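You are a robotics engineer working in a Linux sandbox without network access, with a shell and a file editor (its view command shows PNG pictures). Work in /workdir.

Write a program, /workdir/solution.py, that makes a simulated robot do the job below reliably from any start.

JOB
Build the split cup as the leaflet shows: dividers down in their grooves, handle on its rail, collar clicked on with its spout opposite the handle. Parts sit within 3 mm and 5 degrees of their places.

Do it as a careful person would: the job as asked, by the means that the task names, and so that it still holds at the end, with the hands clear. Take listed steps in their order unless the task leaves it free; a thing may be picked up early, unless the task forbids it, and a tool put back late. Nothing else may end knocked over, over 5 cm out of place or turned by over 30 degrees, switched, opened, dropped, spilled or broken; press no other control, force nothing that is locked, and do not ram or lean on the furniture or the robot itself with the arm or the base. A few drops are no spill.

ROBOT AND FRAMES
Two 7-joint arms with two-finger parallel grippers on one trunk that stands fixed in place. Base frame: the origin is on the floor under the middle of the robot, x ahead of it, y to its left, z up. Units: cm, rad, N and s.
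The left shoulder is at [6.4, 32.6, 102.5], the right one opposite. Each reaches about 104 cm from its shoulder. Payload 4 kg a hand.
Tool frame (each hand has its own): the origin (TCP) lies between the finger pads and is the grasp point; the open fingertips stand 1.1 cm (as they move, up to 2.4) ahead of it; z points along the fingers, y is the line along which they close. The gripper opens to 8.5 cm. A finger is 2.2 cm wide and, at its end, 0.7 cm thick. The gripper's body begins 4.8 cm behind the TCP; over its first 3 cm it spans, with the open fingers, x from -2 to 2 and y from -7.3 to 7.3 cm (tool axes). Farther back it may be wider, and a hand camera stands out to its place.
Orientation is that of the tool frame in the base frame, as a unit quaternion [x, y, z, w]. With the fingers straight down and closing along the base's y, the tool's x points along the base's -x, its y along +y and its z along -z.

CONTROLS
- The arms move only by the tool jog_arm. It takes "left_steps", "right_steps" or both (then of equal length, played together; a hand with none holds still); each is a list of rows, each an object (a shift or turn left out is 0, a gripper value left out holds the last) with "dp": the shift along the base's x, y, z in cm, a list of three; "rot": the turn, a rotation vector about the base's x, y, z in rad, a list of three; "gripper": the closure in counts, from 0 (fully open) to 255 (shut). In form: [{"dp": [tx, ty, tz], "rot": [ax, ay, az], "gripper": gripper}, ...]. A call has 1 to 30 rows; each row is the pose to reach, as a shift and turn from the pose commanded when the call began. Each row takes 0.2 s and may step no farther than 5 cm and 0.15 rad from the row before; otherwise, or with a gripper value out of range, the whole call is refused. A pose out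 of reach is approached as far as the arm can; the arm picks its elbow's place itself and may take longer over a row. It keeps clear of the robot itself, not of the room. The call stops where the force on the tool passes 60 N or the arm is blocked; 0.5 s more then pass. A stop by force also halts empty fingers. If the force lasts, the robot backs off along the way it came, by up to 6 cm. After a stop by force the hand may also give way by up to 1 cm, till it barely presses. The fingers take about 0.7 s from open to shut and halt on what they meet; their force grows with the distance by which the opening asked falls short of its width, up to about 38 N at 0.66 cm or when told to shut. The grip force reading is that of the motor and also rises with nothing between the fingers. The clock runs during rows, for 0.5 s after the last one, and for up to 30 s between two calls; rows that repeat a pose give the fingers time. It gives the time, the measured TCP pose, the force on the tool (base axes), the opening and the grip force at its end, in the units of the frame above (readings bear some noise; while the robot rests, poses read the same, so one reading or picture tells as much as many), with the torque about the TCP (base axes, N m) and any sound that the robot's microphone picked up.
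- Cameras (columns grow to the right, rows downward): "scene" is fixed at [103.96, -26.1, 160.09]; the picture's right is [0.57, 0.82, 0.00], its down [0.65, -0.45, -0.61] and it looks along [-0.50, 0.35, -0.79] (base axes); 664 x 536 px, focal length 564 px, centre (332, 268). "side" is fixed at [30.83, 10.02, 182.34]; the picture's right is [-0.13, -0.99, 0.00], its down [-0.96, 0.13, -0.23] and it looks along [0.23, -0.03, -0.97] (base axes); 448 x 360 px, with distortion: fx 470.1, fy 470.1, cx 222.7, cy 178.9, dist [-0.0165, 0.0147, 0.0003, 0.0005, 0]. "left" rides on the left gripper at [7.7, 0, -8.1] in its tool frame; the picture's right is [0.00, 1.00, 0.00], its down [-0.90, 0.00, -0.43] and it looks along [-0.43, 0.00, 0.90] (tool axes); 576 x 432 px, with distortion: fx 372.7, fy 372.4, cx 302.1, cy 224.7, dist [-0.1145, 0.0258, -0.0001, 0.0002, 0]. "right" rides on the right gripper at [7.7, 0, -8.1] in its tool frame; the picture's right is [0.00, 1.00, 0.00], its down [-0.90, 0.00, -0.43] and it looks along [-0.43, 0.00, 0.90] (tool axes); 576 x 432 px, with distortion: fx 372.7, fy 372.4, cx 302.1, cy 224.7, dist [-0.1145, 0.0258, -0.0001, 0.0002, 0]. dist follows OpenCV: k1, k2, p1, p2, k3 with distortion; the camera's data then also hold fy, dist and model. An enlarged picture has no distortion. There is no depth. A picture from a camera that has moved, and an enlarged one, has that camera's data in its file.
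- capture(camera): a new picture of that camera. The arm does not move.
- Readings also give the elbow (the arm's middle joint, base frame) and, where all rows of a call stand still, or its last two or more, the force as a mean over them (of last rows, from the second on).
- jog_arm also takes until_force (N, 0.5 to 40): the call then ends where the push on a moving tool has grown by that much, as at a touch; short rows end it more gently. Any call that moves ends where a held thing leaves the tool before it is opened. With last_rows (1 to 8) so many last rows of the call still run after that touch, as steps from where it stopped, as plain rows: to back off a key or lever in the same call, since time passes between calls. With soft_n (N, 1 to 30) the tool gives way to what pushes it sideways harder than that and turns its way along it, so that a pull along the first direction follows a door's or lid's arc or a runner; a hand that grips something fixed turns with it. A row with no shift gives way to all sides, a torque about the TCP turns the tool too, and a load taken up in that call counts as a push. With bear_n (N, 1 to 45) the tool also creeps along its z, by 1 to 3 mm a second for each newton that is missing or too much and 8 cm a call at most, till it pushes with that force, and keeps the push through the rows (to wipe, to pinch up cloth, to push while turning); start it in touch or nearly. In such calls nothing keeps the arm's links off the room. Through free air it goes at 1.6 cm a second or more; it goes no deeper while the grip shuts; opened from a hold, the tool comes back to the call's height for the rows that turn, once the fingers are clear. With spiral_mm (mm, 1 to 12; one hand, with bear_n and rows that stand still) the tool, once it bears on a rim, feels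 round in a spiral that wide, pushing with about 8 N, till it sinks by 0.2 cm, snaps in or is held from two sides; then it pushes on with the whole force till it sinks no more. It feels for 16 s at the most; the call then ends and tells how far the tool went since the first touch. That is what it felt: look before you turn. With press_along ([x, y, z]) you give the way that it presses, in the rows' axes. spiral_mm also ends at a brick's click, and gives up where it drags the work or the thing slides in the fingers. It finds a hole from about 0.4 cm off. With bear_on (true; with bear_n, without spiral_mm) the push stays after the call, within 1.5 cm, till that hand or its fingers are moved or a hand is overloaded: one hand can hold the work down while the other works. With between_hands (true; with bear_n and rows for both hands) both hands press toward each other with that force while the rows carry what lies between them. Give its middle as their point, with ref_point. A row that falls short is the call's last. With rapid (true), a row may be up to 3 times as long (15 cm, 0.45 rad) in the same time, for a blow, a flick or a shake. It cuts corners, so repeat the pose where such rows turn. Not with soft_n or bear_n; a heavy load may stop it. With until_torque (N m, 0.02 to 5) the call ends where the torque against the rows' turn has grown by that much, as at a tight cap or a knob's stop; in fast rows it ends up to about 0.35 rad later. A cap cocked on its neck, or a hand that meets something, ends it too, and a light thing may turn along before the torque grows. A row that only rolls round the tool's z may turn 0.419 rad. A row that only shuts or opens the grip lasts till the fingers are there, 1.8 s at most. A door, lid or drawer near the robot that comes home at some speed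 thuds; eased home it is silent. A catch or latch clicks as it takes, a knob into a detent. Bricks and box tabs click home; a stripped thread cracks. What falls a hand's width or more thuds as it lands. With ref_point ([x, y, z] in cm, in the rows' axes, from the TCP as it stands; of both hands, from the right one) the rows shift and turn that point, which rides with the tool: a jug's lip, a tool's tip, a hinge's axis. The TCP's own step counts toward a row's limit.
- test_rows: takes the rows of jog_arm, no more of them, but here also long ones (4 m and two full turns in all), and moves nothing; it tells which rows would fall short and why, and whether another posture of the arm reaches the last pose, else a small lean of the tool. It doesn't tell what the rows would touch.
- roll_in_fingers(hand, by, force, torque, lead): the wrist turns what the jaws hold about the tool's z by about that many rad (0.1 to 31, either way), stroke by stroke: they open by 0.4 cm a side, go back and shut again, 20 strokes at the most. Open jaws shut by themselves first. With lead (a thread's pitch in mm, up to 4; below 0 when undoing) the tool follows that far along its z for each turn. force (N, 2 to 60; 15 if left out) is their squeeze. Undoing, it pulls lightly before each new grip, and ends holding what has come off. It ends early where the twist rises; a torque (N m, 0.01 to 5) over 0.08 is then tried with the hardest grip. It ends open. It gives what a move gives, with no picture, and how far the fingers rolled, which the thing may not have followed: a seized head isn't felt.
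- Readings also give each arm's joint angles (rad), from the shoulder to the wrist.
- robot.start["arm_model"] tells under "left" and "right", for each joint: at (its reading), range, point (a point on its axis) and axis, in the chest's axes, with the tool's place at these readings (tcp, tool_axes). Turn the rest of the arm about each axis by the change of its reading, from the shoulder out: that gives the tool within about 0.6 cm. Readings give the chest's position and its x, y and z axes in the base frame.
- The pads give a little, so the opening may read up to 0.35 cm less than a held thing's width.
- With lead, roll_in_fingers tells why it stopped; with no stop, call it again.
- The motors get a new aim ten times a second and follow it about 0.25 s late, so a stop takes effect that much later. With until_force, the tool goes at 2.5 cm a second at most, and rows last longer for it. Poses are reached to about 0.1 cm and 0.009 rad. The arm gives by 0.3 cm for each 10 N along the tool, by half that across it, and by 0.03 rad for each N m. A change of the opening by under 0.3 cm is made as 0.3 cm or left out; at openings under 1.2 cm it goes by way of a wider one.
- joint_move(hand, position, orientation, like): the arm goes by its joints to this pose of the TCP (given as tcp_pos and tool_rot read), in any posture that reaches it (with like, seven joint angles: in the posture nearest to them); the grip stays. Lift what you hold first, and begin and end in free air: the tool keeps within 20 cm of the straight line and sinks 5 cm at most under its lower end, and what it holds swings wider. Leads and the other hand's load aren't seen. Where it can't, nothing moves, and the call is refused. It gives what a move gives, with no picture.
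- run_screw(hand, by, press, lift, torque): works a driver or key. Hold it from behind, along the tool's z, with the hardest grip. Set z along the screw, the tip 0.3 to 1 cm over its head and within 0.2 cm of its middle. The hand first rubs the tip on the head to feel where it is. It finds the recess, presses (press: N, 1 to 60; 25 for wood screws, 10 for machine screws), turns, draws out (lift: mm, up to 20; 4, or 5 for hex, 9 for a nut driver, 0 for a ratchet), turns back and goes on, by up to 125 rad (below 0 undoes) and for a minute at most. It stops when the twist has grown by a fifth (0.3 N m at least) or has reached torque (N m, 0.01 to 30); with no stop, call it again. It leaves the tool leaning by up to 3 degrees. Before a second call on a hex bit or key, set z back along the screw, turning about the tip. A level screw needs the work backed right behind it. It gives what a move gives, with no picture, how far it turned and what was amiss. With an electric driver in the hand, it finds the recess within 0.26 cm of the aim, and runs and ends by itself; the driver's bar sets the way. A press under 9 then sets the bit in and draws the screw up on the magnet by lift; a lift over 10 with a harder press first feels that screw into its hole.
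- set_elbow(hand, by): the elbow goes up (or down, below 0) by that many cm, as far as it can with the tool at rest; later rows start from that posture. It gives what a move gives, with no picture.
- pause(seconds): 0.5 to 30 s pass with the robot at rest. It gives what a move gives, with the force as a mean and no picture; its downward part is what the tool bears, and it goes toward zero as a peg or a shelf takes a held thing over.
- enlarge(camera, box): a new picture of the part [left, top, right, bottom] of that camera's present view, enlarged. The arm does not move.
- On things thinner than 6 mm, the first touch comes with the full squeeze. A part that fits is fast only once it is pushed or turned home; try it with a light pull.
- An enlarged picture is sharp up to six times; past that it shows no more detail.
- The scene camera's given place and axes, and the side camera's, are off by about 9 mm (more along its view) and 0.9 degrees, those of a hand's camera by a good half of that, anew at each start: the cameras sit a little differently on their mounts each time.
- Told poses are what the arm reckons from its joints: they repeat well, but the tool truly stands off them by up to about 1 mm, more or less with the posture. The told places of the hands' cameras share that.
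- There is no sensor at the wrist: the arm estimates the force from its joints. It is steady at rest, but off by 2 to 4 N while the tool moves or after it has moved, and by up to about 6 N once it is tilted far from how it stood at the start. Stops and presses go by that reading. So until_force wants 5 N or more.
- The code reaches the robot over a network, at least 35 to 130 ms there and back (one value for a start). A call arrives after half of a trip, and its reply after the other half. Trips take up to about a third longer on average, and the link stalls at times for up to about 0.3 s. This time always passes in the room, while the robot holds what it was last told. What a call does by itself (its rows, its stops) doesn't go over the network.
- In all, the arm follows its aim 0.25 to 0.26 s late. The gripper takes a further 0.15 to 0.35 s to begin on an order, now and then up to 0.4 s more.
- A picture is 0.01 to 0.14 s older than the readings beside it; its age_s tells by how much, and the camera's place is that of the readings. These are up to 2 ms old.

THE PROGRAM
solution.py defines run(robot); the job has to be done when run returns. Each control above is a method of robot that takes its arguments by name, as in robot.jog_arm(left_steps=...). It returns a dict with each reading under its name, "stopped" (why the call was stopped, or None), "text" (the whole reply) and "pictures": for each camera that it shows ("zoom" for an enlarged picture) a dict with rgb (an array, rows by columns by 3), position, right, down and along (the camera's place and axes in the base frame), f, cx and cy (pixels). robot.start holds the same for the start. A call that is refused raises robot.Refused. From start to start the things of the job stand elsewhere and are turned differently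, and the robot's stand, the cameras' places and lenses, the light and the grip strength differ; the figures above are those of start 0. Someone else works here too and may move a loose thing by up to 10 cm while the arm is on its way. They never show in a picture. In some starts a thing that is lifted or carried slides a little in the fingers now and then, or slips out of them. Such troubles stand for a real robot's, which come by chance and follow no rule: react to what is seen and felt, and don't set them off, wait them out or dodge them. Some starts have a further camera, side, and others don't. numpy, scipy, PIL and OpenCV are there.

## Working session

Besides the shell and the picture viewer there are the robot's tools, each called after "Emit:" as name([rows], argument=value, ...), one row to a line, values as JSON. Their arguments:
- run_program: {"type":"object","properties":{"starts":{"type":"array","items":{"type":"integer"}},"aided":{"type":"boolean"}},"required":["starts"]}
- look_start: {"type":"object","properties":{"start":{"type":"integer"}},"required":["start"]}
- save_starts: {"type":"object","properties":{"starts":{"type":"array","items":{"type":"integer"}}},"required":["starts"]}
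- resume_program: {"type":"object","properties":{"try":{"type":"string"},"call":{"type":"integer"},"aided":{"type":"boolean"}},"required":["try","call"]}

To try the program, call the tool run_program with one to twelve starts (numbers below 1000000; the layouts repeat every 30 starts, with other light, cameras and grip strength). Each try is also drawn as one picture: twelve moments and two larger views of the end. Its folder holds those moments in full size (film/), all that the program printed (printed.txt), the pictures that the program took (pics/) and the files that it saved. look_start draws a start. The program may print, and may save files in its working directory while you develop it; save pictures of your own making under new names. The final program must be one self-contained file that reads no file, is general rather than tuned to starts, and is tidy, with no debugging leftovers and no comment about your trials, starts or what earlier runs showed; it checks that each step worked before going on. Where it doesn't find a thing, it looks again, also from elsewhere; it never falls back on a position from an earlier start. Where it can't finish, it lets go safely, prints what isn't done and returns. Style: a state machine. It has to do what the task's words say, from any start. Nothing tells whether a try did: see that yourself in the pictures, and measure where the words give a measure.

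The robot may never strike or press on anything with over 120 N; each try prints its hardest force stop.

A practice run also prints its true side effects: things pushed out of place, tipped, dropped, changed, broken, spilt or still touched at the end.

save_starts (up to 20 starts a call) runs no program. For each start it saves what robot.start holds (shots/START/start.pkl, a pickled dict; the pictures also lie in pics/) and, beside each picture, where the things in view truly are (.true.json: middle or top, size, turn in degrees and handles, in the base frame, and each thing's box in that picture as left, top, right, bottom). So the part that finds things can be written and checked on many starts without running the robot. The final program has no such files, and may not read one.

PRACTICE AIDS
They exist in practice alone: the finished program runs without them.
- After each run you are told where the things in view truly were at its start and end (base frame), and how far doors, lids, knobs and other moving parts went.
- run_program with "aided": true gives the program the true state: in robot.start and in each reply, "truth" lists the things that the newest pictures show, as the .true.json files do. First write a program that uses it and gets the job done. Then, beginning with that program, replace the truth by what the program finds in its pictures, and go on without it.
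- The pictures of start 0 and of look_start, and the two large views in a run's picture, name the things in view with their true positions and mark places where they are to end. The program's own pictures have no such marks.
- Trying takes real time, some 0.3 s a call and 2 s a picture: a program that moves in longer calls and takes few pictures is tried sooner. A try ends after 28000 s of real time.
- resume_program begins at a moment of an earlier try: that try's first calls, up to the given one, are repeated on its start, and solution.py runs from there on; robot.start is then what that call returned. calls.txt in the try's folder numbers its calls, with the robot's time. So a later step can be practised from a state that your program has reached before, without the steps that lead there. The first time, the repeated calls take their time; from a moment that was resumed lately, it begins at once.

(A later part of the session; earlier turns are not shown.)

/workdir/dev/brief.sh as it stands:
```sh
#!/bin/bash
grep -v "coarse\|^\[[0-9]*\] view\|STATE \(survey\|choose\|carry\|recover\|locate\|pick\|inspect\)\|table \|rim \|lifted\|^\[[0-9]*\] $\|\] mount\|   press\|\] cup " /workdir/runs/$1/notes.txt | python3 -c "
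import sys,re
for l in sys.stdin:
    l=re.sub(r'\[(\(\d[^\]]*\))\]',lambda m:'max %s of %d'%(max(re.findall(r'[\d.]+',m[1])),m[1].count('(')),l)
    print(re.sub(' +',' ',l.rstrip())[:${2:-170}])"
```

```bash
cd /workdir; dev/brief.sh 038_start38 190 | head -120
```

```text
[0] STATE unfold None t 0.0
[4] INJECT {'name': np.str_('teal divider'), 'rows': 19, 'done': False}
[28] STATE calibrate None t 27.0
[52] STATE plan_cup cup t 51.8
[52] plan left 0.0 grasp t [0. 4.34 8.6 ] r [180. -0. 0.] goal [61.28 8. 76. ] yaw -115.0 tilt 0.0
[56] before grasp 0.9 t [ 0.01 0.01 -0.01] r [-0. 0. 0.01] <off [ 0.03 -0.12 0.04] -0.4 true tilt 0>
[59] gripped 0.41 33.4 [ 1.8 1.2 -2.6] t [ 0.01 0.01 -0.02] r [ 0. 0.11 -0. ]
[60] STATE set_down cup t 73.9
[61] route [[13.3, 14.9, 10.1], [10.9, 6.2, 10.1]]
[63] set down False t [0. 0.04 0.07] r [-0.16 -0.04 0.25] 0.41
[65] STATE calibrate cup t 83.1
[100] loose teal divider max 0.87 of 2 [61.49 25.81 76.86] yaw -91.8 tilt 0.2 <off [ 0.08 -0.1 -0.04] 0.2 true tilt 0>
[100] plan left 0.0 grasp t [-0. 0. 10.7] r [ 0. 180. 0.] goal [62.21 7.73 76.41] yaw -113.9 tilt 0.0
[105] before grasp 0.96 t [-0. -0.11 -0.02] r [-0.17 -0.09 -0.03] <off [-0.02 -0.09 -0.06] 0.2 true tilt 0>
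[108] gripped 0.24 31.3 [ 2. 0. -2.3] t [ 0. -0.01 0.08] r [-0.1 0.11 0.15]
[109] STATE align teal divider t 146.9
[110] route [[7.1, 25.8, 16.7], [16.0, 15.2, 16.7], [16.0, 15.2, 16.7], [16.0, 15.2, 22.2], [7.9, 7.7, 22.2]]
[113] INJECTED at [70.37 15.22 87.39] yaw -113.8 tilt 0.1
>> setback in align: the teal divider has slipped out of the fingers
[153] loose teal divider max 0.32 of 20 [67.47 19.34 76.62] yaw -29.2 tilt 47.0 <off [ 1.47 -0.4 3.53] 89.8 true tilt 87>
[153] inspect 1.0 [61.39 7.97 76.02] yaw -113.9 tilt 0.0
[153] check teal divider 0.04 t [-0.09 -0.04 -0. ] r [ 0. -0. -0.02] <off [-1.99 -8.6 5.02] 5.1 true tilt 87>
[159] loose teal divider max 1.0 of 2 [68.93 13.64 76.43] yaw -118.8 tilt 87.5 <off [ 0.08 -0.13 -0.04] 0.2 true tilt 87>
[159] plan left 3.7 grasp t [-2.87 1.56 3.95] r [89.75 7.85 7.85] goal [72.29 16.3 76.12] yaw 0.0 tilt 90.0
[163] before grasp 1.0 t [-0.03 -0.01 0.09] r [-0.05 0.15 -0.2 ] <off [ 0. -0.08 -0.04] 0.4 true tilt 87>
[166] pinch True t [-0.04 -0. 0.49] r [-0.39 0.21 0.38] 8.52 [ 1.1 0.9 -1.3]
[167] gripped 7.87 36.2 [0.8 0.3 3. ] t [-0. -0.01 0.22] r [-0.38 -0.2 -0.14]
[168] STATE set_down teal divider t 221.9
[169] route [[12.5, 18.0, 11.4], [18.5, 16.4, 11.4], [18.5, 16.4, 6.7], [15.2, 12.4, 6.7]]
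[174] set down True t [ 0.01 0.12 -0.03] r [ 0.36 0.38 -0.16] 7.87
[187] loose teal divider max 1.0 of 2 [72.48 16.35 76.02] yaw 0.8 tilt 90.1 <off [ 0.05 -0.15 -0.09] -0.2 true tilt 90>
[187] plan left 3.69 grasp t [0. 1.36 3.5 ] r [ 69.28 -69.28 69.28] goal [72.29 13.12 78.89] yaw 0.0 tilt 45.0
[191] before grasp 0.05 t [ 0.18 -0.07 0.01] r [-0.11 -0.01 0.23] <off [ 2.63 -1.96 -0.16] -0.2 true tilt 90>
>> setback in pick: the teal divider has been moved
[231] loose teal divider max 0.26 of 20 [65.05 5.68 83.13] yaw 174.2 tilt 106.3 <off [-4.19 -2.31 5.54] -6.8 true tilt 90>
[231] inspect 1.0 [61.36 7.91 76.03] yaw -113.9 tilt 0.0
[231] check teal divider 0.01 t [ 0. -0.02 -0. ] r [0. 0. 0.18] <off [-7.94 -5.45 5.63] 65.5 true tilt 90>
[237] loose teal divider max 0.99 of 2 [70.03 18.2 76.04] yaw 1.3 tilt 89.6 <off [ 0.05 -0.1 -0.02] 0.3 true tilt 90>
[237] plan left 4.17 grasp t [0. 1.36 1.8 ] r [ 69.28 -69.28 69.28] goal [70.39 13.92 78.89] yaw 25.0 tilt 45.0
[241] before grasp 1.0 t [-0.07 0.03 0.01] r [ 0.22 -0. -0. ] <off [-0.02 -0.11 -0.01] 0.3 true tilt 90>
[244] pinch True t [-0.02 -0.07 0.28] r [ 0.24 0.19 -0.14] 8.52 [ 2. 1.7 -3.4]
[245] gripped 7.99 36.6 [ 1.2 1.4 -1. ] t [ 0.04 -0.04 0. ] r [ 0.24 0.19 -0.14]
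[246] STATE hand_over teal divider t 330.5
[247] route [[15.8, 16.4, 6.4], [16.3, 13.6, 5.1]]
[249] held 1.0 moved t [0.05 0.03 0.06] r [ 0.14 -0.23 0.28] to seat False <off [-0.01 -0.19 0.1 ] -0.1 true tilt 45> max 1.0 of 3
[249] plan right 1.0 grasp t [-0.41 0. 10.63] r [177.27 0. 31.26] goal [62.18 7.55 76.43] yaw 66.3 tilt 0.0
[253] before grasp 1.0 t [ 0.01 0.05 -0. ] r [ 0.16 -0.02 0. ] <off [-0.02 -0.16 0.12] -0.1 true tilt 45>
[256] gripped 0.24 30.6 [ 1.1 -1.9 -1.6] t [-0.02 -0.05 0.08] r [ 0.02 0.14 -0.01]
[258] STATE align teal divider t 347.7
[264] route [[18.8, 6.9, 10.5], [18.7, 6.9, 10.5], [18.7, 6.9, 22.1], [7.7, 7.2, 22.1]]
[267] ! jog_arm ['right hand out of reach, approached as far as the arm can: row 1 (row 1: joint 4 at its end (1 is at the shoulder); short by 0.4 cm and 0.017 rad)']
[274] held 0.91 moved t [ 0. -0.22 -0.23] r [-1.26 0.03 0.64] to seat t [-0.16 -0.3 10.95] r [-1.44 0.1 0.4 ] <off [ 0.08 -0.03 -0.07] 0.7 true tilt 1> max 0.91 of 3
[278] held 0.91 moved t [-0.04 -0.05 0.02] r [-0.28 0.4 -0.15] to seat t [-0.1 -0.03 8.53] r [-0.21 0.54 -2.97] <off [ 0.11 -0.06 -0.16] 0.1 true tilt 1> max 0.91 of 3
[281] held 0.91 moved t [-0.03 -0.01 -0.06] r [-0.04 0.09 0.04] to seat t [-0.09 -0.04 8.58] r [ 0. 0.15 -2.45] <off [ 0.03 -0.05 -0.11] 0.3 true tilt 1> max 0.91 of 3
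[284] held 0.91 moved t [-0.03 -0.01 0.02] r [-0.04 0.08 0.08] to seat t [-0.11 -0.02 8.62] r [-0.09 0.11 -3.42] <off [ 0.11 -0.13 -0.09] 0.7 true tilt 1> max 0.91 of 3
[287] held 0.9 moved t [ 0.04 0.03 -0.01] r [-0.01 0.04 -0.03] to seat t [-0.01 -0.07 8.59] r [-0.04 -0.12 -0.11] <off [ 0.1 -0.04 -0.1 ] 0.1 true tilt 1> max 0.9 of 3
[288] STATE insert teal divider t 380.5
[290] lower 6.8 (0, 0) True t [ 0.01 -0.03 7.68] r [-0.04 -0.12 -0.11] [ 1.5 1.1 -0.6] [-0.34 0.18 0.04]
[292] lower 6.8 (0, 0.13) True t [ 0.07 -0.12 7.67] r [ 0.04 -0.1 0.32] [ 0.4 -0.5 0.2] [ 0.13 -0.18 -0.03]
[294] lower 6.8 (0, -0.13) False t [-0.13 0.16 6.78] r [-0.09 0.37 -0.19] [ 0.3 -0.8 0.2] [ 0.08 -0.12 0.08]
[295] lower -0.3 (0, -0.13) False t [-0.09 0.1 -0.14] r [-0.4 0.33 -0.24] [-0.1 -0.5 0.8] [ 0.1 -0.09 0.1 ]
[297] STATE check teal divider t 399.0
[299] check teal divider 0.24 t [ 0.02 -0.1 -0.06] r [ 0. -0. -0.23] <off [ 0.25 -0.2 -0.04] 1.2 true tilt 0>
>> setback in check: the teal divider is not seen in its place
[341] loose teal divider max 0.8 of 20 [62.11 7.6 76.49] yaw 73.9 tilt 1.1 <off [ 0.04 -0.13 0.08] -0.1 true tilt 0>
[341] inspect 1.0 [61.5 7.74 76.02] yaw -104.5 tilt 0.0
[341] check teal divider 0.1 t [-0. -0.16 0.06] r [ 0. -0. 1.15] <off [ 0.19 -0.34 0.07] -4.4 true tilt 0>
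[347] loose teal divider max 0.63 of 20 [62.04 7.69 76.45] yaw 74.4 tilt 0.3 <off [ 0.02 -0.09 0.05] 0.4 true tilt 0>
[350] loose teal divider max 0.62 of 20 [63.96 7.84 76.64] yaw -105.5 tilt 13.6 <off [0.76 0.38 0.09] 0.5 true tilt 0>
[354] loose teal divider max 0.64 of 20 [60.39 7.95 76.47] yaw 74.4 tilt 11.8 <off [-0.57 -0.14 -0.04] 0.4 true tilt 0>
>> setback in locate: the teal divider is not where it was
[392] loose teal divider max 0.74 of 20 [62.14 7.57 76.51] yaw -106.2 tilt 1.3 <off [ 0.05 -0.15 0.11] -0.2 true tilt 0>
[392] inspect 1.0 [61.51 7.74 76.03] yaw -111.6 tilt 0.0
[392] check teal divider 0.2 t [-0.11 -0.2 0.07] r [ 0. -0. 1.72] <off [ 0.2 -0.21 0.1 ] -3.8 true tilt 0>
[398] loose teal divider max 0.63 of 20 [62.04 7.68 76.48] yaw 74.4 tilt 0.4 <off [ 0.02 -0.1 0.08] 0.4 true tilt 0>
[401] loose teal divider max 0.61 of 20 [62.02 7.84 76.47] yaw -105.4 tilt 0.6 <off [-0.01 -0.02 0.07] 0.6 true tilt 0>
[405] loose teal divider max 0.65 of 20 [60.38 8.02 76.53] yaw 74.5 tilt 11.7 <off [-0.59 -0.08 0.02] 0.5 true tilt 0>
>> setback in locate: the teal divider is not where it was
[445] loose teal divider max 0.75 of 20 [62.17 7.54 76.48] yaw -106.6 tilt 1.6 <off [ 0.07 -0.15 0.08] -0.6 true tilt 0>
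[445] inspect 1.0 [61.51 7.76 76.02] yaw -111.6 tilt 0.0
[445] check teal divider 0.13 t [ 0. -0.14 0.06] r [ 0. -0. 0.84] <off [ 0.22 -0.32 0.08] -4.7 true tilt 0>
[451] loose teal divider max 0.65 of 20 [62.06 7.7 76.42] yaw 74.4 tilt 0.3 <off [ 0.04 -0.08 0.02] 0.4 true tilt 0>
[454] loose teal divider max 0.6 of 20 [63.86 7.77 76.79] yaw -105.5 tilt 13.3 <off [0.7 0.32 0.25] 0.5 true tilt 0>
[458] loose teal divider max 0.62 of 20 [61.95 7.76 76.4 ] yaw -105.4 tilt 0.1 <off [-0.06 -0.05 -0. ] 0.6 true tilt 0>
>> setback in locate: the teal divider is not where it was
[496] loose teal divider max 0.76 of 20 [62.14 7.54 76.47] yaw -106.5 tilt 1.4 <off [ 0.06 -0.15 0.07] -0.5 true tilt 0>
[496] inspect 1.0 [61.5 7.74 76.02] yaw -111.6 tilt 0.0
[496] check teal divider 0.12 t [ 0.01 -0.14 0.05] r [ 0. -0. 0.91] <off [ 0.2 -0.34 0.07] -4.7 true tilt 0>
[502] loose teal divider max 0.65 of 20 [62.05 7.7 76.4 ] yaw 74.4 tilt 0.3 <off [ 0.03 -0.09 0. ] 0.4 true tilt 0>
[505] loose teal divider max 0.62 of 20 [63.88 7.82 76.73] yaw -105.5 tilt 13.4 <off [0.71 0.37 0.19] 0.5 true tilt 0>
[509] loose teal divider max 0.66 of 20 [60.37 8.05 76.56] yaw 74.5 tilt 11.8 <off [-0.59 -0.05 0.04] 0.5 true tilt 0>
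>> setback in locate: the teal divider is not where it was
[547] loose teal divider max 0.64 of 20 [62.18 7.39 76.5 ] yaw -107.3 tilt 2.3 <off [ 0.08 -0.22 0.09] -1.3 true tilt 0>
[547] inspect 1.0 [61.5 7.75 76.04] yaw -111.6 tilt 0.0
[547] check teal divider 0.14 t [-0.07 -0.18 0.06] r [ 0. -0. 1.51] <off [ 0.2 -0.25 0.09] -4.1 true tilt 0>
[556] loose teal divider max 0.31 of 20 [75.6 37.63 82.5 ] yaw -7.3 tilt 100.8 <off [ 0.93 -2.44 -0.69] 83.7 true tilt 0>
[559] loose teal divider max 0.56 of 20 [70.26 30.16 80.94] yaw -125.0 tilt 90.5 <off [-0.12 -1.64 -1.31] -34.0 true tilt 0>
[563] loose teal divider max 0.73 of 20 [70.27 33.16 80.61] yaw 94.5 tilt 86.1 <off [-0.11 1.35 -1.24] 5.5 true tilt 0>
>> setback in locate: the teal divider cannot be taken as it lies
[602] loose teal divider max 0.64 of 20 [62.2 7.37 76.54] yaw -107.4 tilt 2.5 <off [ 0.09 -0.23 0.13] -1.4 true tilt 0>
[602] inspect 1.0 [61.52 7.75 76.04] yaw -111.6 tilt 0.0
[602] check teal divider 0.19 t [-0.12 -0.19 0.08] r [ 0. -0. 1.55] <off [ 0.22 -0.2 0.12] -4.0 true tilt 0>
[611] loose teal divider max 0.34 of 20 [65.99 33.77 75.42] yaw -9.6 tilt 0.2 <off [-4.43 -3.32 -1.48] 81.4 true tilt 0>
[615] loose teal divider max 0.58 of 20 [70.43 40.98 80.93] yaw 30.2 tilt 90.3 <off [-0.05 -1.42 -1.29] -58.8 true tilt 0>
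[619] loose teal divider max 0.69 of 20 [70.27 33.07 80.6 ] yaw 103.5 tilt 86.5 <off [-0.21 1.26 -1.27] 14.5 true tilt 0>
>> setback in locate: the teal divider is not where it was
[658] loose teal divider max 0.7 of 20 [62.17 7.41 76.51] yaw -107.2 tilt 2.2 <off [ 0.07 -0.21 0.11] -1.2 true tilt 0>
[658] inspect 0.99 [61.5 7.75 76.01] yaw -111.6 tilt 0.0
[658] check teal divider 0.17 t [-0.1 -0.19 0.08] r [ 0. -0. 1.48] <off [ 0.2 -0.21 0.09] -4.1 true tilt 0>
[664] loose teal divider max 0.86 of 2 [70.47 37.11 76.84] yaw 88.8 tilt 0.2 <off [ 0.05 0.01 -0.06] -0.2 true tilt 0>
[664] plan left 0.0 grasp t [ 0. 0. 10.7] r [180. 0. 0.] goal [62.34 7.42 76.41] yaw -111.6 tilt 0.0
[669] before grasp 1.0 t [ 0.01 0.09 -0.02] r [0.13 0.04 0.03] <off [-0.02 0.02 -0.08] -0.2 true tilt 0>
[672] gripped 0.24 30.3 [ 1.1 2.1 -1.9] t [-0.03 -0.04 0.03] r [-0.06 0.28 0.04]
[673] STATE align teal divider t 955.0
[674] route [[16.1, 37.1, 16.7], [13.2, 13.5, 16.7], [13.2, 13.5, 16.7], [13.2, 13.5, 22.2], [8.0, 7.4, 22.2]]
[684] held 0.92 moved t [-0.14 0.01 0.05] r [-0.06 0.01 -0.07] to seat t [-0.24 0.26 11.14] r [ 0. 0.11 -1.75] <off [-0. -0.06 -0.06] 0.2 true tilt 0> max 0.92 of 3
[688] held 0.82 moved t [ 0.04 0.04 -0.01] r [ 0.05 -0.14 -0.1 ] to seat t [0.09 0. 8.53] r [ 0.2 -0.41 -0.42] <off [ 0.04 -0.05 -0.08] -0.5 true tilt 0> max 0.82 of 3
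[689] STATE insert teal divider t 976.7
[691] lower 6.8 (0, 0) True t [0.03 0.07 7.89] r [ 0.05 -0.03 -0.26] [0.3 2.4 0.2] [-0.22 -0.15 0. ]
[693] lower 6.8 (0, 0.13) True t [0.06 0.1 7.88] r [-0.02 -0.12 0.25] [ 1.7 0.8 -0.5] [-0.05 0.26 -0.08]
```

```bash
cd /workdir && dev/brief.sh 038_start45 190 | tail -40
```

```text
[110] gripped 0.25 32.1 [ 0.2 -0.7 1.1] t [0.02 0.08 0.01] r [ 0.09 -0.08 -0.13]
[111] STATE align teal divider t 142.4
[112] route [[7.2, 35.0, 16.4], [12.2, 27.9, 16.4], [12.2, 27.9, 22.2], [7.9, 17.7, 22.2]]
[114] ! jog_arm ['heard: thud']
[114] INJECTED at [61.77 27.78 87.46] yaw -122.9 tilt 0.3
>> setback in align: the teal divider has slipped out of the fingers
[155] loose teal divider max 0.36 of 20 [67.09 23. 80.27] yaw -117.5 tilt 96.7 <off [-2.89 -4.22 -0.85] 71.5 true tilt 33>
[155] inspect 1.0 [56.66 18.15 75.86] yaw -115.7 tilt 0.0
[155] check teal divider 0.0 t [0. 0. 0.] r [ 0. -0. 0.] <off [ -7.43 -10.84 1.06] 73.4 true tilt 33>
[161] loose teal divider max 1.0 of 2 [64.35 25.92 75.88] yaw 170.9 tilt 33.0 <off [-0.07 0.16 -0.18] -0.1 true tilt 33>
[161] plan left 1.5 grasp t [-0. 0. 10.68] r [127.28 127.28 0. ] goal [57.47 17.76 76.26] yaw -115.6 tilt 0.0
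[165] before grasp 1.0 t [-0.04 0.1 -0.01] r [ 0.09 0.04 -0.23] <off [-0.05 0.08 -0.14] -0.2 true tilt 33>
[168] gripped 2.6 37.6 [ 0.5 -3.1 -0.8] t [-0.06 -0.01 0.05] r [ 0.25 0.21 -0.14]
[169] STATE align teal divider t 218.8
[170] route [[16.3, 31.6, 13.9], [19.9, 25.9, 13.9], [19.9, 25.9, 13.9], [19.9, 25.9, 21.9], [8.5, 17.8, 21.9]]
[179] held 0.84 moved t [0.07 0.11 0.09] r [-0.14 -0.18 -0.63] to seat t [-0.06 0.09 11.08] r [ 0.13 0.22 -0.49] <off [-0.02 0.03 -0.05] -0.0 true tilt 1> max 0.84 of 3
[183] held 0.81 moved t [ 0.01 -0.05 -0.01] r [-0.09 -0. -0.03] to seat t [-0.09 -0.06 8.49] r [ 0.03 0.22 -0.07] <off [-0.05 0.01 -0.13] -0.6 true tilt 1> max 0.81 of 3
[184] STATE insert teal divider t 239.4
[186] lower 6.8 (0, 0) False t [-0.03 -0.04 6.7 ] r [ 0.03 0.22 -0.07] [ 0.1 0.7 -1.4] [-0.16 0.05 0.2 ]
[187] lower -0.3 (0, 0) False t [-0.04 0.02 -0.07] r [ 0.06 0.11 -0.07] [ 0.3 -0.3 4.7] [0.2 0.28 0.2 ]
[189] STATE check teal divider t 250.5
[191] check teal divider 0.68 t [-0.07 0.12 0.15] r [-0. 0. 0.01] <off [0.09 0.04 0.07] -0.1 true tilt 0>
[204] loose teal divider max 0.91 of 2 [66.23 45.98 76.71] yaw 86.0 tilt 0.1 <off [ 0.03 0.09 -0.19] 0.0 true tilt 0>
[204] plan left 0.32 grasp t [-0. 0. 10.7] r [ 0. 180. 0.] goal [55.93 18.5 76.33] yaw -115.1 tilt 0.0
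[208] before grasp 1.0 t [-0.02 0.06 -0. ] r [ 0.03 0.01 -0.03] <off [-0.03 0.07 -0.19] 0.0 true tilt 0>
[211] gripped 0.25 31.4 [-0.5 -0.8 -1.7] t [-0.03 0.06 0.03] r [ 0.26 0.01 -0.11]
[212] STATE align teal divider t 286.3
[213] route [[17.2, 46.0, 16.4], [13.0, 46.0, 16.4], [10.8, 28.8, 16.4], [10.8, 28.8, 16.4], [10.8, 28.8, 22.0], [6.9, 18.5, 22.0]]
[224] held 1.0 moved t [-0.18 -0.03 0.13] r [-0.11 0.24 -0.23] to seat t [-0.2 -0.11 11.22] r [-0.39 0.42 -0.21] <off [-0.01 0.08 -0.06] -0.3 true tilt 0> max 1.0 of 3
[228] held 0.98 moved t [0.06 0.02 0.15] r [ 0.05 -0.13 -0.17] to seat t [ 0.02 -0.14 8.68] r [-0.43 -0.06 0.03] <off [-0.11 0.1 0.08] -0.2 true tilt 0> max 0.98 of 3
[229] STATE insert teal divider t 311.9
[231] lower 6.8 (0, 0) False t [ 0.02 -0.12 6.76] r [-0.43 -0.06 0.13] [ 0. 0. -1.2] [-0.08 0.05 0.19]
[232] lower -0.3 (0, 0) False t [ 0.05 -0.08 0.18] r [-0.27 -0.03 0.13] [-1.6 1.9 7.3] [-0.02 0.26 0.12]
[234] STATE check teal divider t 322.9
[236] check teal divider 0.85 t [ 0.06 -0.02 0.32] r [ 0. 0. -0.02] <off [-0.07 0.02 0.2 ] -0.2 true tilt 0>
>> setback in check: the teal divider is not seen in its place
[279] loose teal divider max 0.49 of 20 [59.17 24.16 82.8 ] yaw -36.2 tilt 89.6 <off [0.67 1.13 1.14] 77.8 true tilt 0>
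[279] inspect 1.0 [56.91 18.03 75.85] yaw -114.2 tilt 0.0
[279] check teal divider 0.89 t [ 0.05 -0.03 0.01] r [-0. -0. -0.02] <off [-0.07 0.07 -0.14] -0.3 true tilt 0>
>> cpu 60
```

```bash
cd /workdir && grep -n "\] cup \|mount\|inspect " runs/038_start38/notes.txt | head -30 | cut -c1-220; cat dev/dbg.py dev/show.py; ls runs/038_start38/pics | sed -n 60,110p | tr '\n' ' '
```

```text
20:[52] mount left t [ 0.16  0.38 -0.62] r [-0.24 -0.13 -0.38] 0.96 [67.65 10.56 76.  ] yaw 0.6 tilt 0.0 <off [ 0.02 -0.13  0.05] -0.4 true tilt 0>
48:[90] mount right t [-0.43  0.17  1.95] r [ 0.75  0.16 -0.3 ] 0.96 [61.39  8.09 76.01] yaw -113.9 tilt 0.0 <off [-0.04 -0.03  0.06] 0.1 true tilt 0>
73:[141] STATE inspect teal divider t 182.4
75:[153] inspect 1.0 [61.39  7.97 76.02] yaw -113.9 tilt 0.0
76:[153] mount left t [ 0.16  0.38 -0.62] r [-0.24 -0.13 -0.38] 0.97 [61.39  7.97 76.02] yaw -113.9 tilt 0.0 <off [-0.05 -0.16  0.07] 0.1 true tilt 0>
116:[217] STATE inspect teal divider t 289.6
118:[231] inspect 1.0 [61.36  7.91 76.03] yaw -113.9 tilt 0.0
119:[231] mount left t [ 0.16  0.38 -0.62] r [-0.24 -0.13 -0.38] 0.97 [61.36  7.91 76.03] yaw -113.7 tilt 0.0 <off [ 0.03 -0.11  0.08] 0.3 true tilt 0>
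150:[274] cup 0.91 t [-0.12 -0.05 -0.03] r [-0.    0.   -0.01] <off [0.03 0.02 0.03] 0.3 true tilt 0>
152:[278] cup 0.8 t [0.02 0.03 0.  ] r [0.   0.   2.81] <off [ 0.07 -0.02  0.06] 3.1 true tilt 0>
154:[281] cup 0.82 t [ 0.   -0.02 -0.  ] r [0.   0.   2.72] <off [ 0.08 -0.03  0.06] 5.8 true tilt 0>
156:[284] cup 0.75 t [ 0.01  0.   -0.01] r [0.   0.   3.31] <off [ 0.12 -0.04  0.05] 9.1 true tilt 0>
158:[287] cup 0.76 t [-0.03  0.    0.01] r [-0.    0.    0.16] <off [ 0.13 -0.02  0.07] 9.3 true tilt 0>
166:[299] cup 0.74 t [0.18 0.16 0.01] r [-0.   0.   0.2] <off [ 0.04 -0.03  0.07] 7.5 true tilt 0>
180:[329] STATE inspect teal divider t 435.7
182:[341] inspect 1.0 [61.5   7.74 76.02] yaw -104.5 tilt 0.0
183:[341] mount left t [ 0.16  0.38 -0.62] r [-0.24 -0.13 -0.38] 0.92 [61.5   7.74 76.02] yaw -111.6 tilt 0.0 <off [-0.01 -0.09  0.07] 0.4 true tilt 0>
208:[380] STATE inspect teal divider t 509.6
210:[392] inspect 1.0 [61.51  7.74 76.03] yaw -111.6 tilt 0.0
211:[392] mount left t [ 0.16  0.38 -0.62] r [-0.24 -0.13 -0.38] 0.94 [61.51  7.74 76.03] yaw -111.6 tilt 0.0 <off [-0.   -0.09  0.08] 0.4 true tilt 0>
236:[433] STATE inspect teal divider t 586.4
238:[445] inspect 1.0 [61.51  7.76 76.02] yaw -111.6 tilt 0.0
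239:[445] mount left t [ 0.16  0.38 -0.62] r [-0.24 -0.13 -0.38] 0.93 [61.51  7.76 76.02] yaw -111.6 tilt 0.0 <off [-0.   -0.07  0.07] 0.4 true tilt 0>
264:[484] STATE inspect teal divider t 661.7
266:[496] inspect 1.0 [61.5   7.74 76.02] yaw -111.6 tilt 0.0
267:[496] mount left t [ 0.16  0.38 -0.62] r [-0.24 -0.13 -0.38] 0.92 [61.49  7.74 76.02] yaw -111.6 tilt 0.0 <off [-0.01 -0.09  0.07] 0.4 true tilt 0>
292:[535] STATE inspect teal divider t 738.4
294:[547] inspect 1.0 [61.5   7.75 76.04] yaw -111.6 tilt 0.0
295:[547] mount left t [ 0.16  0.38 -0.62] r [-0.24 -0.13 -0.38] 0.83 [61.5   7.75 76.04] yaw -111.6 tilt 0.0 <off [-0.01 -0.08  0.09] 0.4 true tilt 0>
321:[590] STATE inspect teal divider t 823.8
"""python3 dev/dbg.py RUN CALL: replays up to CALL, and hooks fit() to keep its arguments."""
import sys; sys.path.insert(0,'/workdir/dev')
from replay import *
from show import show
import cv2,io,contextlib,copy
def hook(run,stop=None,quiet=True):
    G=load(); fits=[]; f0=G['fit']
    def fit(shape,views,guess,*a,**k):
        pre=[(v.told.copy(),v.mount.error.copy()) for v in views]
        r=f0(shape,views,guess,*a,**k)
        fits.append(dict(n=G['_REC'].n,shape=shape,views=list(views),guess=guess,a=a,k=k,frame=r[0],ag=r[1],pre=pre,post=[v.camera.copy() for v in views])); return r
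    G['fit']=fit; R=Replay(run,stop); J=G['Job']; i0=J.__init__
    def init(s,robot): i0(s,robot); G['job']=s
    J.__init__=init
    buf=io.StringIO()
    try:
        with contextlib.redirect_stdout(buf) if quiet else contextlib.nullcontext(): G['run'](R)
    except End as e: print(e)
    G['fit']=f0; G['out']=buf.getvalue()
    return G,fits
def overlay(G,view,shape,frames,cam=None,groups=None):
    im=view.rgb.astype(np.uint8).copy(); told=view.told
    if cam is not None: view.told=cam@np.linalg.inv(view.mount.error)
    for frame,col in zip(frames,((0,255,0),(255,0,0),(0,0,255))):
      for e in shape:
        p,n,i=G['visible_edges'](e,frame,view)
        for q in view.project(G['apply'](frame,p)): cv2.circle(im,(int(round(q[0]*16)),int(round(q[1]*16))),20,col,-1,cv2.LINE_AA,4)
    view.told=told
    return im
def draw(G,fits,cols=3,scale=1.0):
    ims=[];lab=[]
    for f in fits:
        for v,c in zip(f['views'],f['post']): ims.append(overlay(G,v,f['shape'],[f['frame']],c)); lab.append(f"{f['n']} {f['ag']:.2f}")
    show(ims,cols=cols,scale=scale,labels=lab)
if __name__=='__main__':
    ns=[int(x) for x in sys.argv[2].split(',')]
    G,fits=hook(sys.argv[1],max(ns))
    draw(G,[[f for f in fits if f['n']==n][-1] for n in ns],cols=int(sys.argv[3]) if len(sys.argv)>3 else 3,scale=float(sys.argv[4]) if len(sys.argv)>4 else 1.0)
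import sys,pickle
from PIL import Image, ImageDraw
def show(ims,out='/tmp/m.png',cols=3,scale=1.0,labels=None):
    ims=[Image.fromarray(i) for i in ims]
    w=int(max(i.width for i in ims)*scale); h=int(max(i.height for i in ims)*scale)
    W=Image.new('RGB',(cols*w,(len(ims)+cols-1)//cols*h))
    for k,i in enumerate(ims):
        i=i.resize((int(i.width*scale),int(i.height*scale)),Image.LANCZOS)
        ImageDraw.Draw(i).text((3,3),str(labels[k] if labels else k),fill=(255,255,0))
        W.paste(i,((k%cols)*w,(k//cols)*h))
    W.save(out)
if __name__=='__main__':
    L=pickle.load(open(sys.argv[1],'rb'))
    I=[int(x) for x in sys.argv[4].split(',')]
    show([L[i]['rgb'] for i in I],cols=int(sys.argv[2]),scale=float(sys.argv[3]),labels=[f"{i} {L[i]['tag']}" for i in I])
1035_zoom.png 1048_zoom.json 1048_zoom.png 1049_zoom.json 1049_zoom.png 1052_zoom.json 1052_zoom.png 1053_zoom.json 1053_zoom.png 1055_zoom.json 1055_zoom.png 1056_zoom.json 1056_zoom.png 106_zoom.json 106_zoom.png 1086_zoom.json 1086_zoom.png 1089_zoom.json 1089_zoom.png 1093_zoom.json 1093_zoom.png 1096_zoom.json 1096_zoom.png 1099_zoom.json 1099_zoom.png 1102_zoom.json 1102_zoom.png 1116_zoom.json 1116_zoom.png 1117_zoom.json 1117_zoom.png 1121_zoom.json 1121_zoom.png 1122_zoom.json 1122_zoom.png 1152_zoom.json 1152_zoom.png 1155_zoom.json 1155_zoom.png 1158_zoom.json 1158_zoom.png 115_zoom.json 115_zoom.png 1161_zoom.json 1161_zoom.png 1164_zoom.json 1164_zoom.png 1167_zoom.json 1167_zoom.png 1181_zoom.json 1181_zoom.png 
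```

```bash
cd /workdir && cat src/d_fit.py src/c_parts.py
```

```text
# ---------------------------------------------------------------- pictures and model fitting

class View:
    """An undistorted picture with its camera's told pose and the bodies that may hide things."""

    def __init__(self, picture, mount, blockers=()):
        axes = np.stack([picture["right"], picture["down"], picture["along"]], 1)
        self.told = pose(picture["position"], rotvec(axes))
        self.rgb = np.asarray(picture["rgb"], np.float32)
        self.f = picture["f"]
        self.centre = np.array([picture["cx"], picture["cy"]]) - 0.5
        self.mount = mount
        self.play = np.zeros(6)
        self.looseness = 1.0
        self.blockers = list(blockers)
        self.layers = {}

    @property
    def camera(self):
        return self.told @ self.mount.error @ pose(self.play[:3], self.play[3:])

    def pixels(self, local):
        return self.centre + self.f * local[..., :2] / np.maximum(local[..., 2:], 0.1)

    def project(self, points):
        return self.pixels(apply(inverse(self.camera), points))

    def ray(self, pixel):
        return unit(self.camera[:3, :3] @ np.r_[(pixel - self.centre) / self.f, 1.0])

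    def inside(self, pixels, margin=3):
        size = np.array(self.rgb.shape[1::-1])
        return ((pixels > margin) & (pixels < size - 1 - margin)).all(-1)

    def layer(self, channel, blur):
        key = (tuple(channel), blur)
        if key not in self.layers:
            self.layers[key] = cv2.GaussianBlur(self.rgb @ channel, (0, 0), blur)
        return self.layers[key]

    def unblocked(self, points, owner):
        return in_sight(self.camera[:3, 3], points, [b for b in self.blockers if b[0] is not owner])


def in_sight(eye, points, bodies):
    """Whether each point is clear of all (shape, frame) bodies as seen from the eye."""
    clear = np.ones(len(points), bool)
    for shape, frame in bodies:
        back = inverse(frame)
        clear &= ~shape.crossed(apply(back, eye), apply(back, points), 0.995)
    return clear


class Mount:
    """How a camera truly sits relative to its told pose, and how it sees white."""

    def __init__(self):
        self.error = np.eye(4)
        self.white = None


def lookup(image, pixels):
    pixels = pixels.astype(np.float32)
    return cv2.remap(image, pixels[..., 0], pixels[..., 1], cv2.INTER_LINEAR,
                     borderMode=cv2.BORDER_REPLICATE)


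class Edges(NamedTuple):
    """The edges of a shape, or some groups of them, and the shape's place in a model."""

    shape: Shape
    groups: tuple = None
    place: np.ndarray = np.eye(4)


def visible_edges(edges, frame, view):
    """Edge samples in sight: their points (model frame), picture normals and whether signed.

    A signed normal points to the darker side, or on an outline away from the thing.
    """
    shape, groups, frame = edges.shape, edges.groups, frame @ edges.place
    local = inverse(view.camera) @ frame
    eye = inverse(local)[:3, 3]
    index = np.arange(len(shape.points))
    if groups is not None:
        index = index[np.isin(shape.groups, groups)]
    points, tangents, radii = shape.points[index], shape.tangents[index], shape.radii[index]
    reach = np.linalg.norm(points - eye, axis=1)
    across = np.cross((points - eye) / reach[:, None], tangents)
    openness = np.linalg.norm(across, axis=1)
    across /= np.maximum(openness, 1e-6)[:, None]
    keep = (openness > 0.15) & view.inside(view.pixels(apply(local, points)))
    if shape.outline_only:
        plus = shape.crossed(eye, points + across * 0.015, 9)
        keep &= plus != shape.crossed(eye, points - across * 0.015, 9)
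        across[plus] *= -1
        points = points + across * radii[:, None]
        keep &= ~shape.crossed(eye, points + across * 0.15, 9)
        signed = np.ones(len(points), bool)
    else:
        side = (across * shape.dark_sides[index]).sum(1)
        across[side < 0] *= -1
        signed = side != 0
        keep &= ~(shape.crossed(eye, points + across * 0.03, 1 - 0.15 / reach)
                  & shape.crossed(eye, points - across * 0.03, 1 - 0.15 / reach))
    keep &= view.unblocked(apply(frame, points), shape)
    points, tangents, across = points[keep], tangents[keep], across[keep]
    here = view.pixels(apply(local, points))
    along = view.pixels(apply(local, points + 0.01 * tangents)) - here
    normals = along[:, ::-1] * [1, -1] / np.linalg.norm(along, axis=1, keepdims=True)
    outward = view.pixels(apply(local, points + 0.01 * across)) - here
    normals *= np.where((normals * outward).sum(1) < 0, -1, 1)[:, None]
    return apply(edges.place, points), normals, signed[keep]


def edge_profiles(shape, view, pixels, normals, signed, reach, blur):
    """Edge strength at whole-pixel steps from -reach to reach along each normal."""
    steps = np.arange(-reach - 1, reach + 2)[None, :, None]
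    line = pixels[:, None] + normals[:, None] * steps
    along = (normals[:, ::-1] * [1, -1])[:, None] * max(1.5, blur)
    image = view.layer(shape.channel, blur)
    values = sum(lookup(image, line + k * along) for k in (-1, 0, 1)) / 3
    fall = (values[:, :-2] - values[:, 2:]) * blur
    return np.where(signed[:, None], np.maximum(fall, 0), np.abs(fall))


class Matches:
    """For each edge sample seen in a view, the strongest picture edges within `span` cm."""

    def __init__(self, edges, frame, view, span):
        self.view, shape = view, edges.shape
        self.points, self.normals, signed = visible_edges(edges, frame, view)
        self.scale = view.f / np.linalg.norm(frame[:3, 3] - view.camera[:3, 3])
        if len(self.points) == 0:
            return
        reach = max(4, round(span * self.scale))
        pixels = view.project(apply(frame, self.points))
        blur = 1.0 if reach < 12 else 1.6
        strength = edge_profiles(shape, view, pixels, self.normals, signed, reach, blur)
        before, middle, after = strength[:, :-2], strength[:, 1:-1], strength[:, 2:]
        floor = 6.0 if shape.outline_only else 1.5
        peaks = np.where((middle >= before) & (middle > after) & (middle > floor), middle, 0)
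        exact = np.arange(1 - reach, reach) + 0.5 * (before - after) / np.minimum(
            before - 2 * middle + after, -1e-6)
        best = np.argsort(-peaks, 1)[:, :3]
        peaks = np.take_along_axis(peaks, best, 1)
        self.targets = (pixels * self.normals).sum(1)[:, None] + np.take_along_axis(exact, best, 1)
        self.targets[peaks == 0] = 1e6
        self.trust = peaks / (peaks[:, :1] + floor)

    def misses(self, local, width):
        """Distance in pixels from each sample to its likeliest edge, and a weight for it."""
        miss = (self.view.pixels(local) * self.normals).sum(1)[:, None] - self.targets
        weight = self.trust / (1 + (miss / width) ** 2) ** 2
        pick = weight.argmax(1)[:, None]
        return np.take_along_axis(miss, pick, 1)[:, 0], np.take_along_axis(weight, pick, 1)[:, 0]


FREE = (3.0, 3.0, 3.0, 0.5, 0.5, 0.5)
UPRIGHT = (3.0, 3.0, 3.0, 1e-4, 1e-4, 0.05)
UNTURNED = (3.0, 3.0, 3.0, 1e-4, 1e-4, 1e-4)
TILTED = (3.0, 3.0, 3.0, 0.3, 0.3, 1e-4)
FIXED = (0.01, 0.01, 0.01, 1e-4, 1e-4, 1e-4)
TOLD_SPREAD = (0.025, 0.025, 0.025, 5e-4, 5e-4, 5e-4)
MOUNT_SPREAD = (0.5, 0.5, 1.0, 0.008, 0.008, 0.008)
DAMPING = 2000.0


def fit(model, views, guess, spread, spans, pivot=None, mount=None, register=False):
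    """Pose of a model (a list of Edges) that lays it on the pictures, and the share that agrees.

    `spread` is how far the pose may differ from the guess, along and about the axes of `pivot`
    (a frame in the model). Each picture's told pose has a little play, which `register` keeps.
    With `mount`, that camera's mounting error is fitted too.
    """
    pivot = np.eye(4) if pivot is None else pivot
    frame, agreement = guess @ pivot, 0.0
    for span in spans:
        slack = np.repeat([30 if mount and span > 0.3 else 1, 1], 3)
        told = [TOLD_SPREAD * slack * view.looseness for view in views]
        firmness = np.concatenate([spread, MOUNT_SPREAD] + told) ** -2.0
        found = [Matches(edges, frame @ inverse(pivot), view, span) for view in views for edges in model]
        for narrowing in (0.7, 0.5, 0.35, 0.25, 0.25):
            drift = inverse(guess @ pivot) @ frame
            error = mount.error if mount else np.eye(4)
            state = np.concatenate([drift[:3, 3], rotvec(drift), error[:3, 3], rotvec(error)]
                                   + [view.play for view in views])
            matrix, slope = np.diag(firmness), firmness * state
            agreeing = seen = 0
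            for match in [match for match in found if len(match.points)]:
                k, points = views.index(match.view), apply(inverse(pivot), match.points)
                to_camera = inverse(match.view.camera) @ frame
                local = apply(to_camera, points)
                miss, weight = match.misses(local, max(1.2, narrowing * span * match.scale))
                agreeing += (np.abs(miss) < max(1.3, 0.04 * match.scale)).sum()
                seen += len(miss)
                by_point = np.c_[match.normals, -(match.normals * local[:, :2]).sum(1) / local[:, 2]]
                by_point *= match.view.f / local[:, 2:]
                by_shift = by_point @ to_camera[:3, :3]
                by_camera = -np.c_[by_point, np.cross(local, by_point)]
                rows = np.zeros((len(miss), len(state)))
                rows[:, :6] = np.c_[by_shift, np.cross(points, by_shift)]
                rows[:, 6:12] = by_camera * (match.view.mount is mount)
                rows[:, 12 + 6 * k:18 + 6 * k] = by_camera
                matrix += rows.T @ (rows * weight[:, None])
                slope += rows.T @ (miss * weight)
            matrix[range(3, 6), range(3, 6)] += DAMPING
            step = -np.linalg.solve(matrix, slope)
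            frame = frame @ pose(step[:3], step[3:6])
            for view, change in zip(views, step[12:].reshape(-1, 6)):
                view.play = view.play + change
            if mount:
                mount.error = mount.error @ pose(step[6:9], step[9:12])
            agreement = agreeing / max(seen, 20 * len(views))
    for view in views:
        if register:
            view.told, view.looseness = view.camera @ inverse(view.mount.error), 0.3
        view.play = np.zeros(6)
    return frame @ inverse(pivot), agreement


def agreement_at(model, views, frame):
    return fit(model, views, frame, FIXED, (0.15,))[1]


def best_fit(fits):
    return max(fits, key=lambda result: result[1])


def edge_score(edges, frame, views, blur):
    """Mean edge strength under those of the edges that are in sight at this pose."""
    values = [np.zeros(10)]
    for view in views:
        points, normals, signed = visible_edges(edges, frame, view)
        if len(points):
            pixels = view.project(apply(frame, points))
            strength = edge_profiles(edges.shape, view, pixels, normals, signed, 0, blur)
            values.append(np.sqrt(strength[:, 0]))
    return np.concatenate(values).mean()


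def best_turn(model, frame, views, blur=2.0):
    """The pose, turned about its own z, at which the model's edges show most strongly."""
    return max((frame @ spin(z=turn) for turn in np.arange(0, 2 * math.pi, rad(1.5))),
               key=lambda turned: sum(edge_score(edges, turned, views, blur) for edges in model))


# The cup's origin is the middle of its foot; its x points at the rail. Lengths are in cm.
CUP_INNER, CUP_OUTER, CUP_HEIGHT, CUP_FLOOR = 4.19, 4.48, 8.5, 0.4
GROOVES = {"teal": 0.9, "pink": 2.6}
RAIL_X, RAIL_FOOT, RAIL_TOP = 5.05, 1.43, 6.55
RIM, OUTER_RIM, RIBS, RAIL = range(4)
DIVIDER_HEIGHT, DIVIDER_SHOULDER, DIVIDER_HALF, TAB_HALF = 10.6, 7.9, 0.11, 1.3
DIVIDER_WIDTHS = {"teal": 8.0, "pink": 6.2}
HANDLE_HEIGHT = 5.0
COLLAR_INNER, COLLAR_OUTER, COLLAR_SKIRT, COLLAR_HEIGHT = 4.1, 4.42, 1.2, 2.6
RING, SPOUT = range(2)
HAND_CAMERA = (8.2, 0, -9.2)  # the middle of its body, in the tool frame
CHANNELS = {"teal": (-1, 0, 1), "pink": (1, -2, 1), "purple": (0, -1, 1)}


def cup_shape():
    shape = Shape()
    shape.tube((CUP_INNER, CUP_OUTER), (0, CUP_HEIGHT))
    shape.arc(CUP_INNER, CUP_HEIGHT, 90, group=RIM, dark_side=-1)
    shape.arc(CUP_OUTER, CUP_HEIGHT, 60, group=OUTER_RIM, dark_side=1)
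    for mirror in itertools.product((1, -1), (1, -1), (1,)):
        m = np.array(mirror)
        for (groove, end), side in itertools.product(zip(GROOVES.values(), (3.49, 2.59)), (1, -1)):
            near, far = groove + side * 0.145, groove + side * 0.355
            wall = math.sqrt(CUP_INNER ** 2 - far ** 2)
            section = ((near, CUP_FLOOR), (far, CUP_FLOOR), (near, 7.7), (far, 8.27))
            shape.solid([m * (x, y, z) for x in (end, wall) for y, z in section])
            shape.line(m * (end, near, 3), m * (end, near, 7.7), 6, group=RIBS)
            shape.line(m * (end, far, 3), m * (end, far, 8.2), 6, group=RIBS)
    shape.box((4.9, 5.2), (-0.7, 0.7), (RAIL_FOOT, 6.3))
    shape.box((4.4, 4.9), (-0.25, 0.25), (RAIL_FOOT, 6.3))
    shape.box((4.4, 5.62), (-1.04, 1.04), (0.93, RAIL_FOOT))
    for side in (-1, 1):
        for x in (4.9, 5.2):
            shape.line((x, 0.7 * side, RAIL_FOOT), (x, 0.7 * side, 6.3), 16, group=RAIL)
        shape.line((4.5, 1.04 * side, RAIL_FOOT), (5.62, 1.04 * side, RAIL_FOOT), 4, group=RAIL)
    shape.line((5.62, -1.04, 0.93), (5.62, 1.04, 0.93), 7, group=RAIL)
    return shape


def divider_shape(colour):
    """Origin at the middle of the lower edge, x along the width."""
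    shape = Shape(CHANNELS[colour], outline_only=True)
    w, t, tab = DIVIDER_WIDTHS[colour] / 2, DIVIDER_HALF, TAB_HALF
    low, top = DIVIDER_SHOULDER, DIVIDER_HEIGHT
    shape.box((-w, w), (-t, t), (0, low))
    shape.box((-tab, tab), (-t, t), (low, top))
    for y in (-t, t):
        for k in (1, -1):
            shape.line((k * w, y, 0.3), (k * w, y, low), 18)
            shape.line((k * w, y, low), (k * tab, y, low), 7)
            shape.line((k * tab, y, low), (k * tab, y, top - 0.3), 6)
        shape.line((0.2 - w, y, 0), (w - 0.2, y, 0), 14)
        shape.line((0.3 - tab, y, top), (tab - 0.3, y, top), 6)
    return shape


def handle_shape():
    """Origin at the lower end of the slot, x toward the loop."""
    shape = Shape(CHANNELS["purple"], outline_only=True)
    height, rounding = (0, HANDLE_HEIGHT), 0.12
    for k in (1, -1):
        shape.box((-0.45, 0.2), (0.74 * k, 1.04 * k), height)
        shape.box((-0.45, -0.2), (0.33 * k, 0.74 * k), height)
    shape.box((0.2, 0.52), (-1.04, 1.04), height)
    half = [(-0.2, 0.33), (-0.45, 0.33), (-0.45, 1.04), (0.52, 1.04)]
    outline = [(x, y, 0) for x, y in half] + [(x, -y, 0) for x, y in half[::-1]]
    shape.prism(outline, UP * HANDLE_HEIGHT, (0, 3, 4, 8, 4, 3, 0, 0))
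    loop = ((0.52, 0.18), (3.66, 0.18), (3.66, 4.82), (0.52, 4.82),
            (0.52, 4.38), (3.0, 4.38), (3.0, 0.62), (0.52, 0.62))
    for xs, zs in (((0.52, 3.66), (0.18, 0.62)), ((0.52, 3.66), (4.38, 4.82)),
                   ((3.0, 3.66), (0.18, 4.82))):
        shape.box(xs, (-0.675, 0.675), zs)
    shape.prism([(x, -0.675, z) for x, z in loop], np.array([0, 1.35, 0]),
                (10, 14, 10, 0, 6, 8, 6, 0), rounding)
    return shape


def collar_shape():
    """Origin in the middle of the skirt's lower end, x toward the spout."""
    shape = Shape((1, 0, 0))
    inner, outer, skirt, flange, top = COLLAR_INNER, COLLAR_OUTER, COLLAR_SKIRT, 1.53, COLLAR_HEIGHT
    gap, tip, lip = (0.62, 2 * math.pi - 0.62), 6.79, 1.92
    shape.tube((4.58, 4.85), (0.04, skirt))
    shape.tube((inner, 4.83), (skirt, flange))
    shape.tube((inner, outer), (flange, top), *gap, 20)
    shape.solid([(inner, y, z) for y in (-2.2, 2.2) for z in (skirt, flange)]
                + [(tip, y, z) for y in (-0.74, 0.74) for z in (lip, lip + 0.2)])
    for k in (1, -1):
        shape.solid([(4, k * y, z) for y in (1.92, 2.67) for z in (skirt, top)]
                    + [(tip, k * y, z) for y in (0.43, 0.74) for z in (lip, top)])
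        shape.line((4, k * 2.67, top), (tip, k * 0.74, top), 14, group=SPOUT)
        shape.line((4, k * 1.92, top), (tip, k * 0.43, top), 8, group=SPOUT)
        shape.line((4, k * 2.67, skirt), (tip, k * 0.74, lip), 8, group=SPOUT)
    shape.line((tip, -0.74, lip), (tip, 0.74, lip), 5, group=SPOUT)
    shape.arc(inner, top, 60, *gap)
    shape.arc(outer, top, 60, *gap)
    shape.arc(4.83, flange, 40, *gap)
    shape.arc(inner, skirt, 50)
    shape.arc(4.85, 0.04, 60, dark_side=-1)
    shape.arc(4.58, 0.04, 60, dark_side=1)
    return shape


def fingertip(gap):
    """How far the fingertips stand ahead of the TCP at this opening."""
    return 2.4 - 1.3 * (gap / 8.52) ** 2


def hand_shape(gap):
    """The hand in its tool frame, a little oversize, as it hides things from a camera."""
    shape, tip, half = Shape(), fingertip(gap), gap / 2
    for k in (1, -1):
        shape.box((-1.25, 1.25), (k * max(half - 0.08, 0), k * (half + 1.4)), (tip - 4, tip + 0.15))
        shape.solid([(x, k * y, z) for x in (-1.9, 1.9) for y, z in (
            (half + 0.3, tip - 1.7), (half + 1.8, tip - 1.7), (half + 0.3, -7), (7.5, -5))])
    shape.box((-4.0, 4.0), (-4.5, 4.5), (-30, -7))
    return shape


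def hand_spheres(gap):
    """The hand, its camera and the wrist as rows of x, y, z and radius in the tool frame."""
    tip, half = fingertip(gap), gap / 2
    spheres = [(x, k * (half + 0.37), tip - back, 0.42) for k in (1, -1)
               for x in (-0.75, 0, 0.75) for back in (0.4, 1.1, 1.8, 2.5)]
    for k in (1, -1):
        spheres += [(x, k * (half + 0.95), tip - back, 0.35)
                    for x in (-0.4, 0.4) for back in (0.65, 1.3, 2.0, 2.7)]
        spheres += [(0, k * (half + 1.2), tip - 4.2, 1.3), (0, k * (half + 2.2), tip - 5.2, 1.5),
                    (0, k * (half / 2 + 3.2), -4.5, 1.8)]
    spheres += [(0, y, -6.8, 2.0) for y in (-5.3, -2.6, 0, 2.6, 5.3)]
    spheres += [(0, 0, z, 4.7) for z in (-12, -17, -22, -27, -31)]
    spheres += [(*HAND_CAMERA, 3.1), (5.5, 0, -12, 2.0), (6, 0, -18, 4.5)]
    return np.array(spheres)
```

```bash
cd /workdir && cat dev/replay.py && cp solution.py /tmp/sol038.py && time python3 dev/dbg.py 038_start38 274,278,281 2 1.0
```

```text
"""Replays a recorded try against the present sources (as long as the calls stay the same)."""
import pickle,glob,sys,numpy as np
from PIL import Image
class Refused(Exception): pass
class End(BaseException): pass
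class Replay:
    replay=True; Refused=Refused
    def __init__(s,run,stop=None):
        run=sorted(glob.glob(f'/workdir/runs/{run}*'),key=len)[0]
        s.start,s.log=pickle.load(open(run+'/rec.pkl','rb')); s.i=0; s.stop=stop
        n=sum(len(r['pictures']) for _,_,r in s.log if isinstance(r,dict))
        s.files=sorted(glob.glob(run+'/pics/*.png'),key=lambda f:int(f.split('/')[-1].split('_')[0]))[-n:] if n else []; k=0
        for _,_,r in s.log:
            if isinstance(r,dict):
                for p in r['pictures'].values(): p['file']=s.files[k]; k+=1
    def picture(s,n):
        p=list(s.log[n-1][2]['pictures'].values())[0]; return {**p,'rgb':np.array(Image.open(p['file']).convert('RGB'))}
    def readings(s,n):
        return next((r for _,_,r in s.log[:n][::-1] if isinstance(r,dict) and 't' in r),s.start)
    def __getattr__(s,name):
        def f(**kw):
            if s.i>=len(s.log) or s.i==s.stop: raise End('end')
            n,k,r=s.log[s.i]; s.i+=1
            if n!=name: raise End(f'diverged at call {s.i}: {name} for {n}')
            if isinstance(r,str): raise Refused(r)
            return {**r,'pictures':{c:s.picture(s.i) for c in r['pictures']}}
        return f
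def load(*extra):
    G={}
    for f in sorted(glob.glob('/workdir/src/[a-z]_*.py'))+list(extra)+['/workdir/dev/tail.py']: exec(compile(open(f).read(),f,'exec'),G)
    return G
if __name__=='__main__':
    G=load(*sys.argv[3:])
    try: G['run'](Replay(sys.argv[1],int(sys.argv[2]) if len(sys.argv)>2 else None))
    except End as e: print(e)
end
real	0m57.941s
user	1m1.836s
sys	0m0.616s
```

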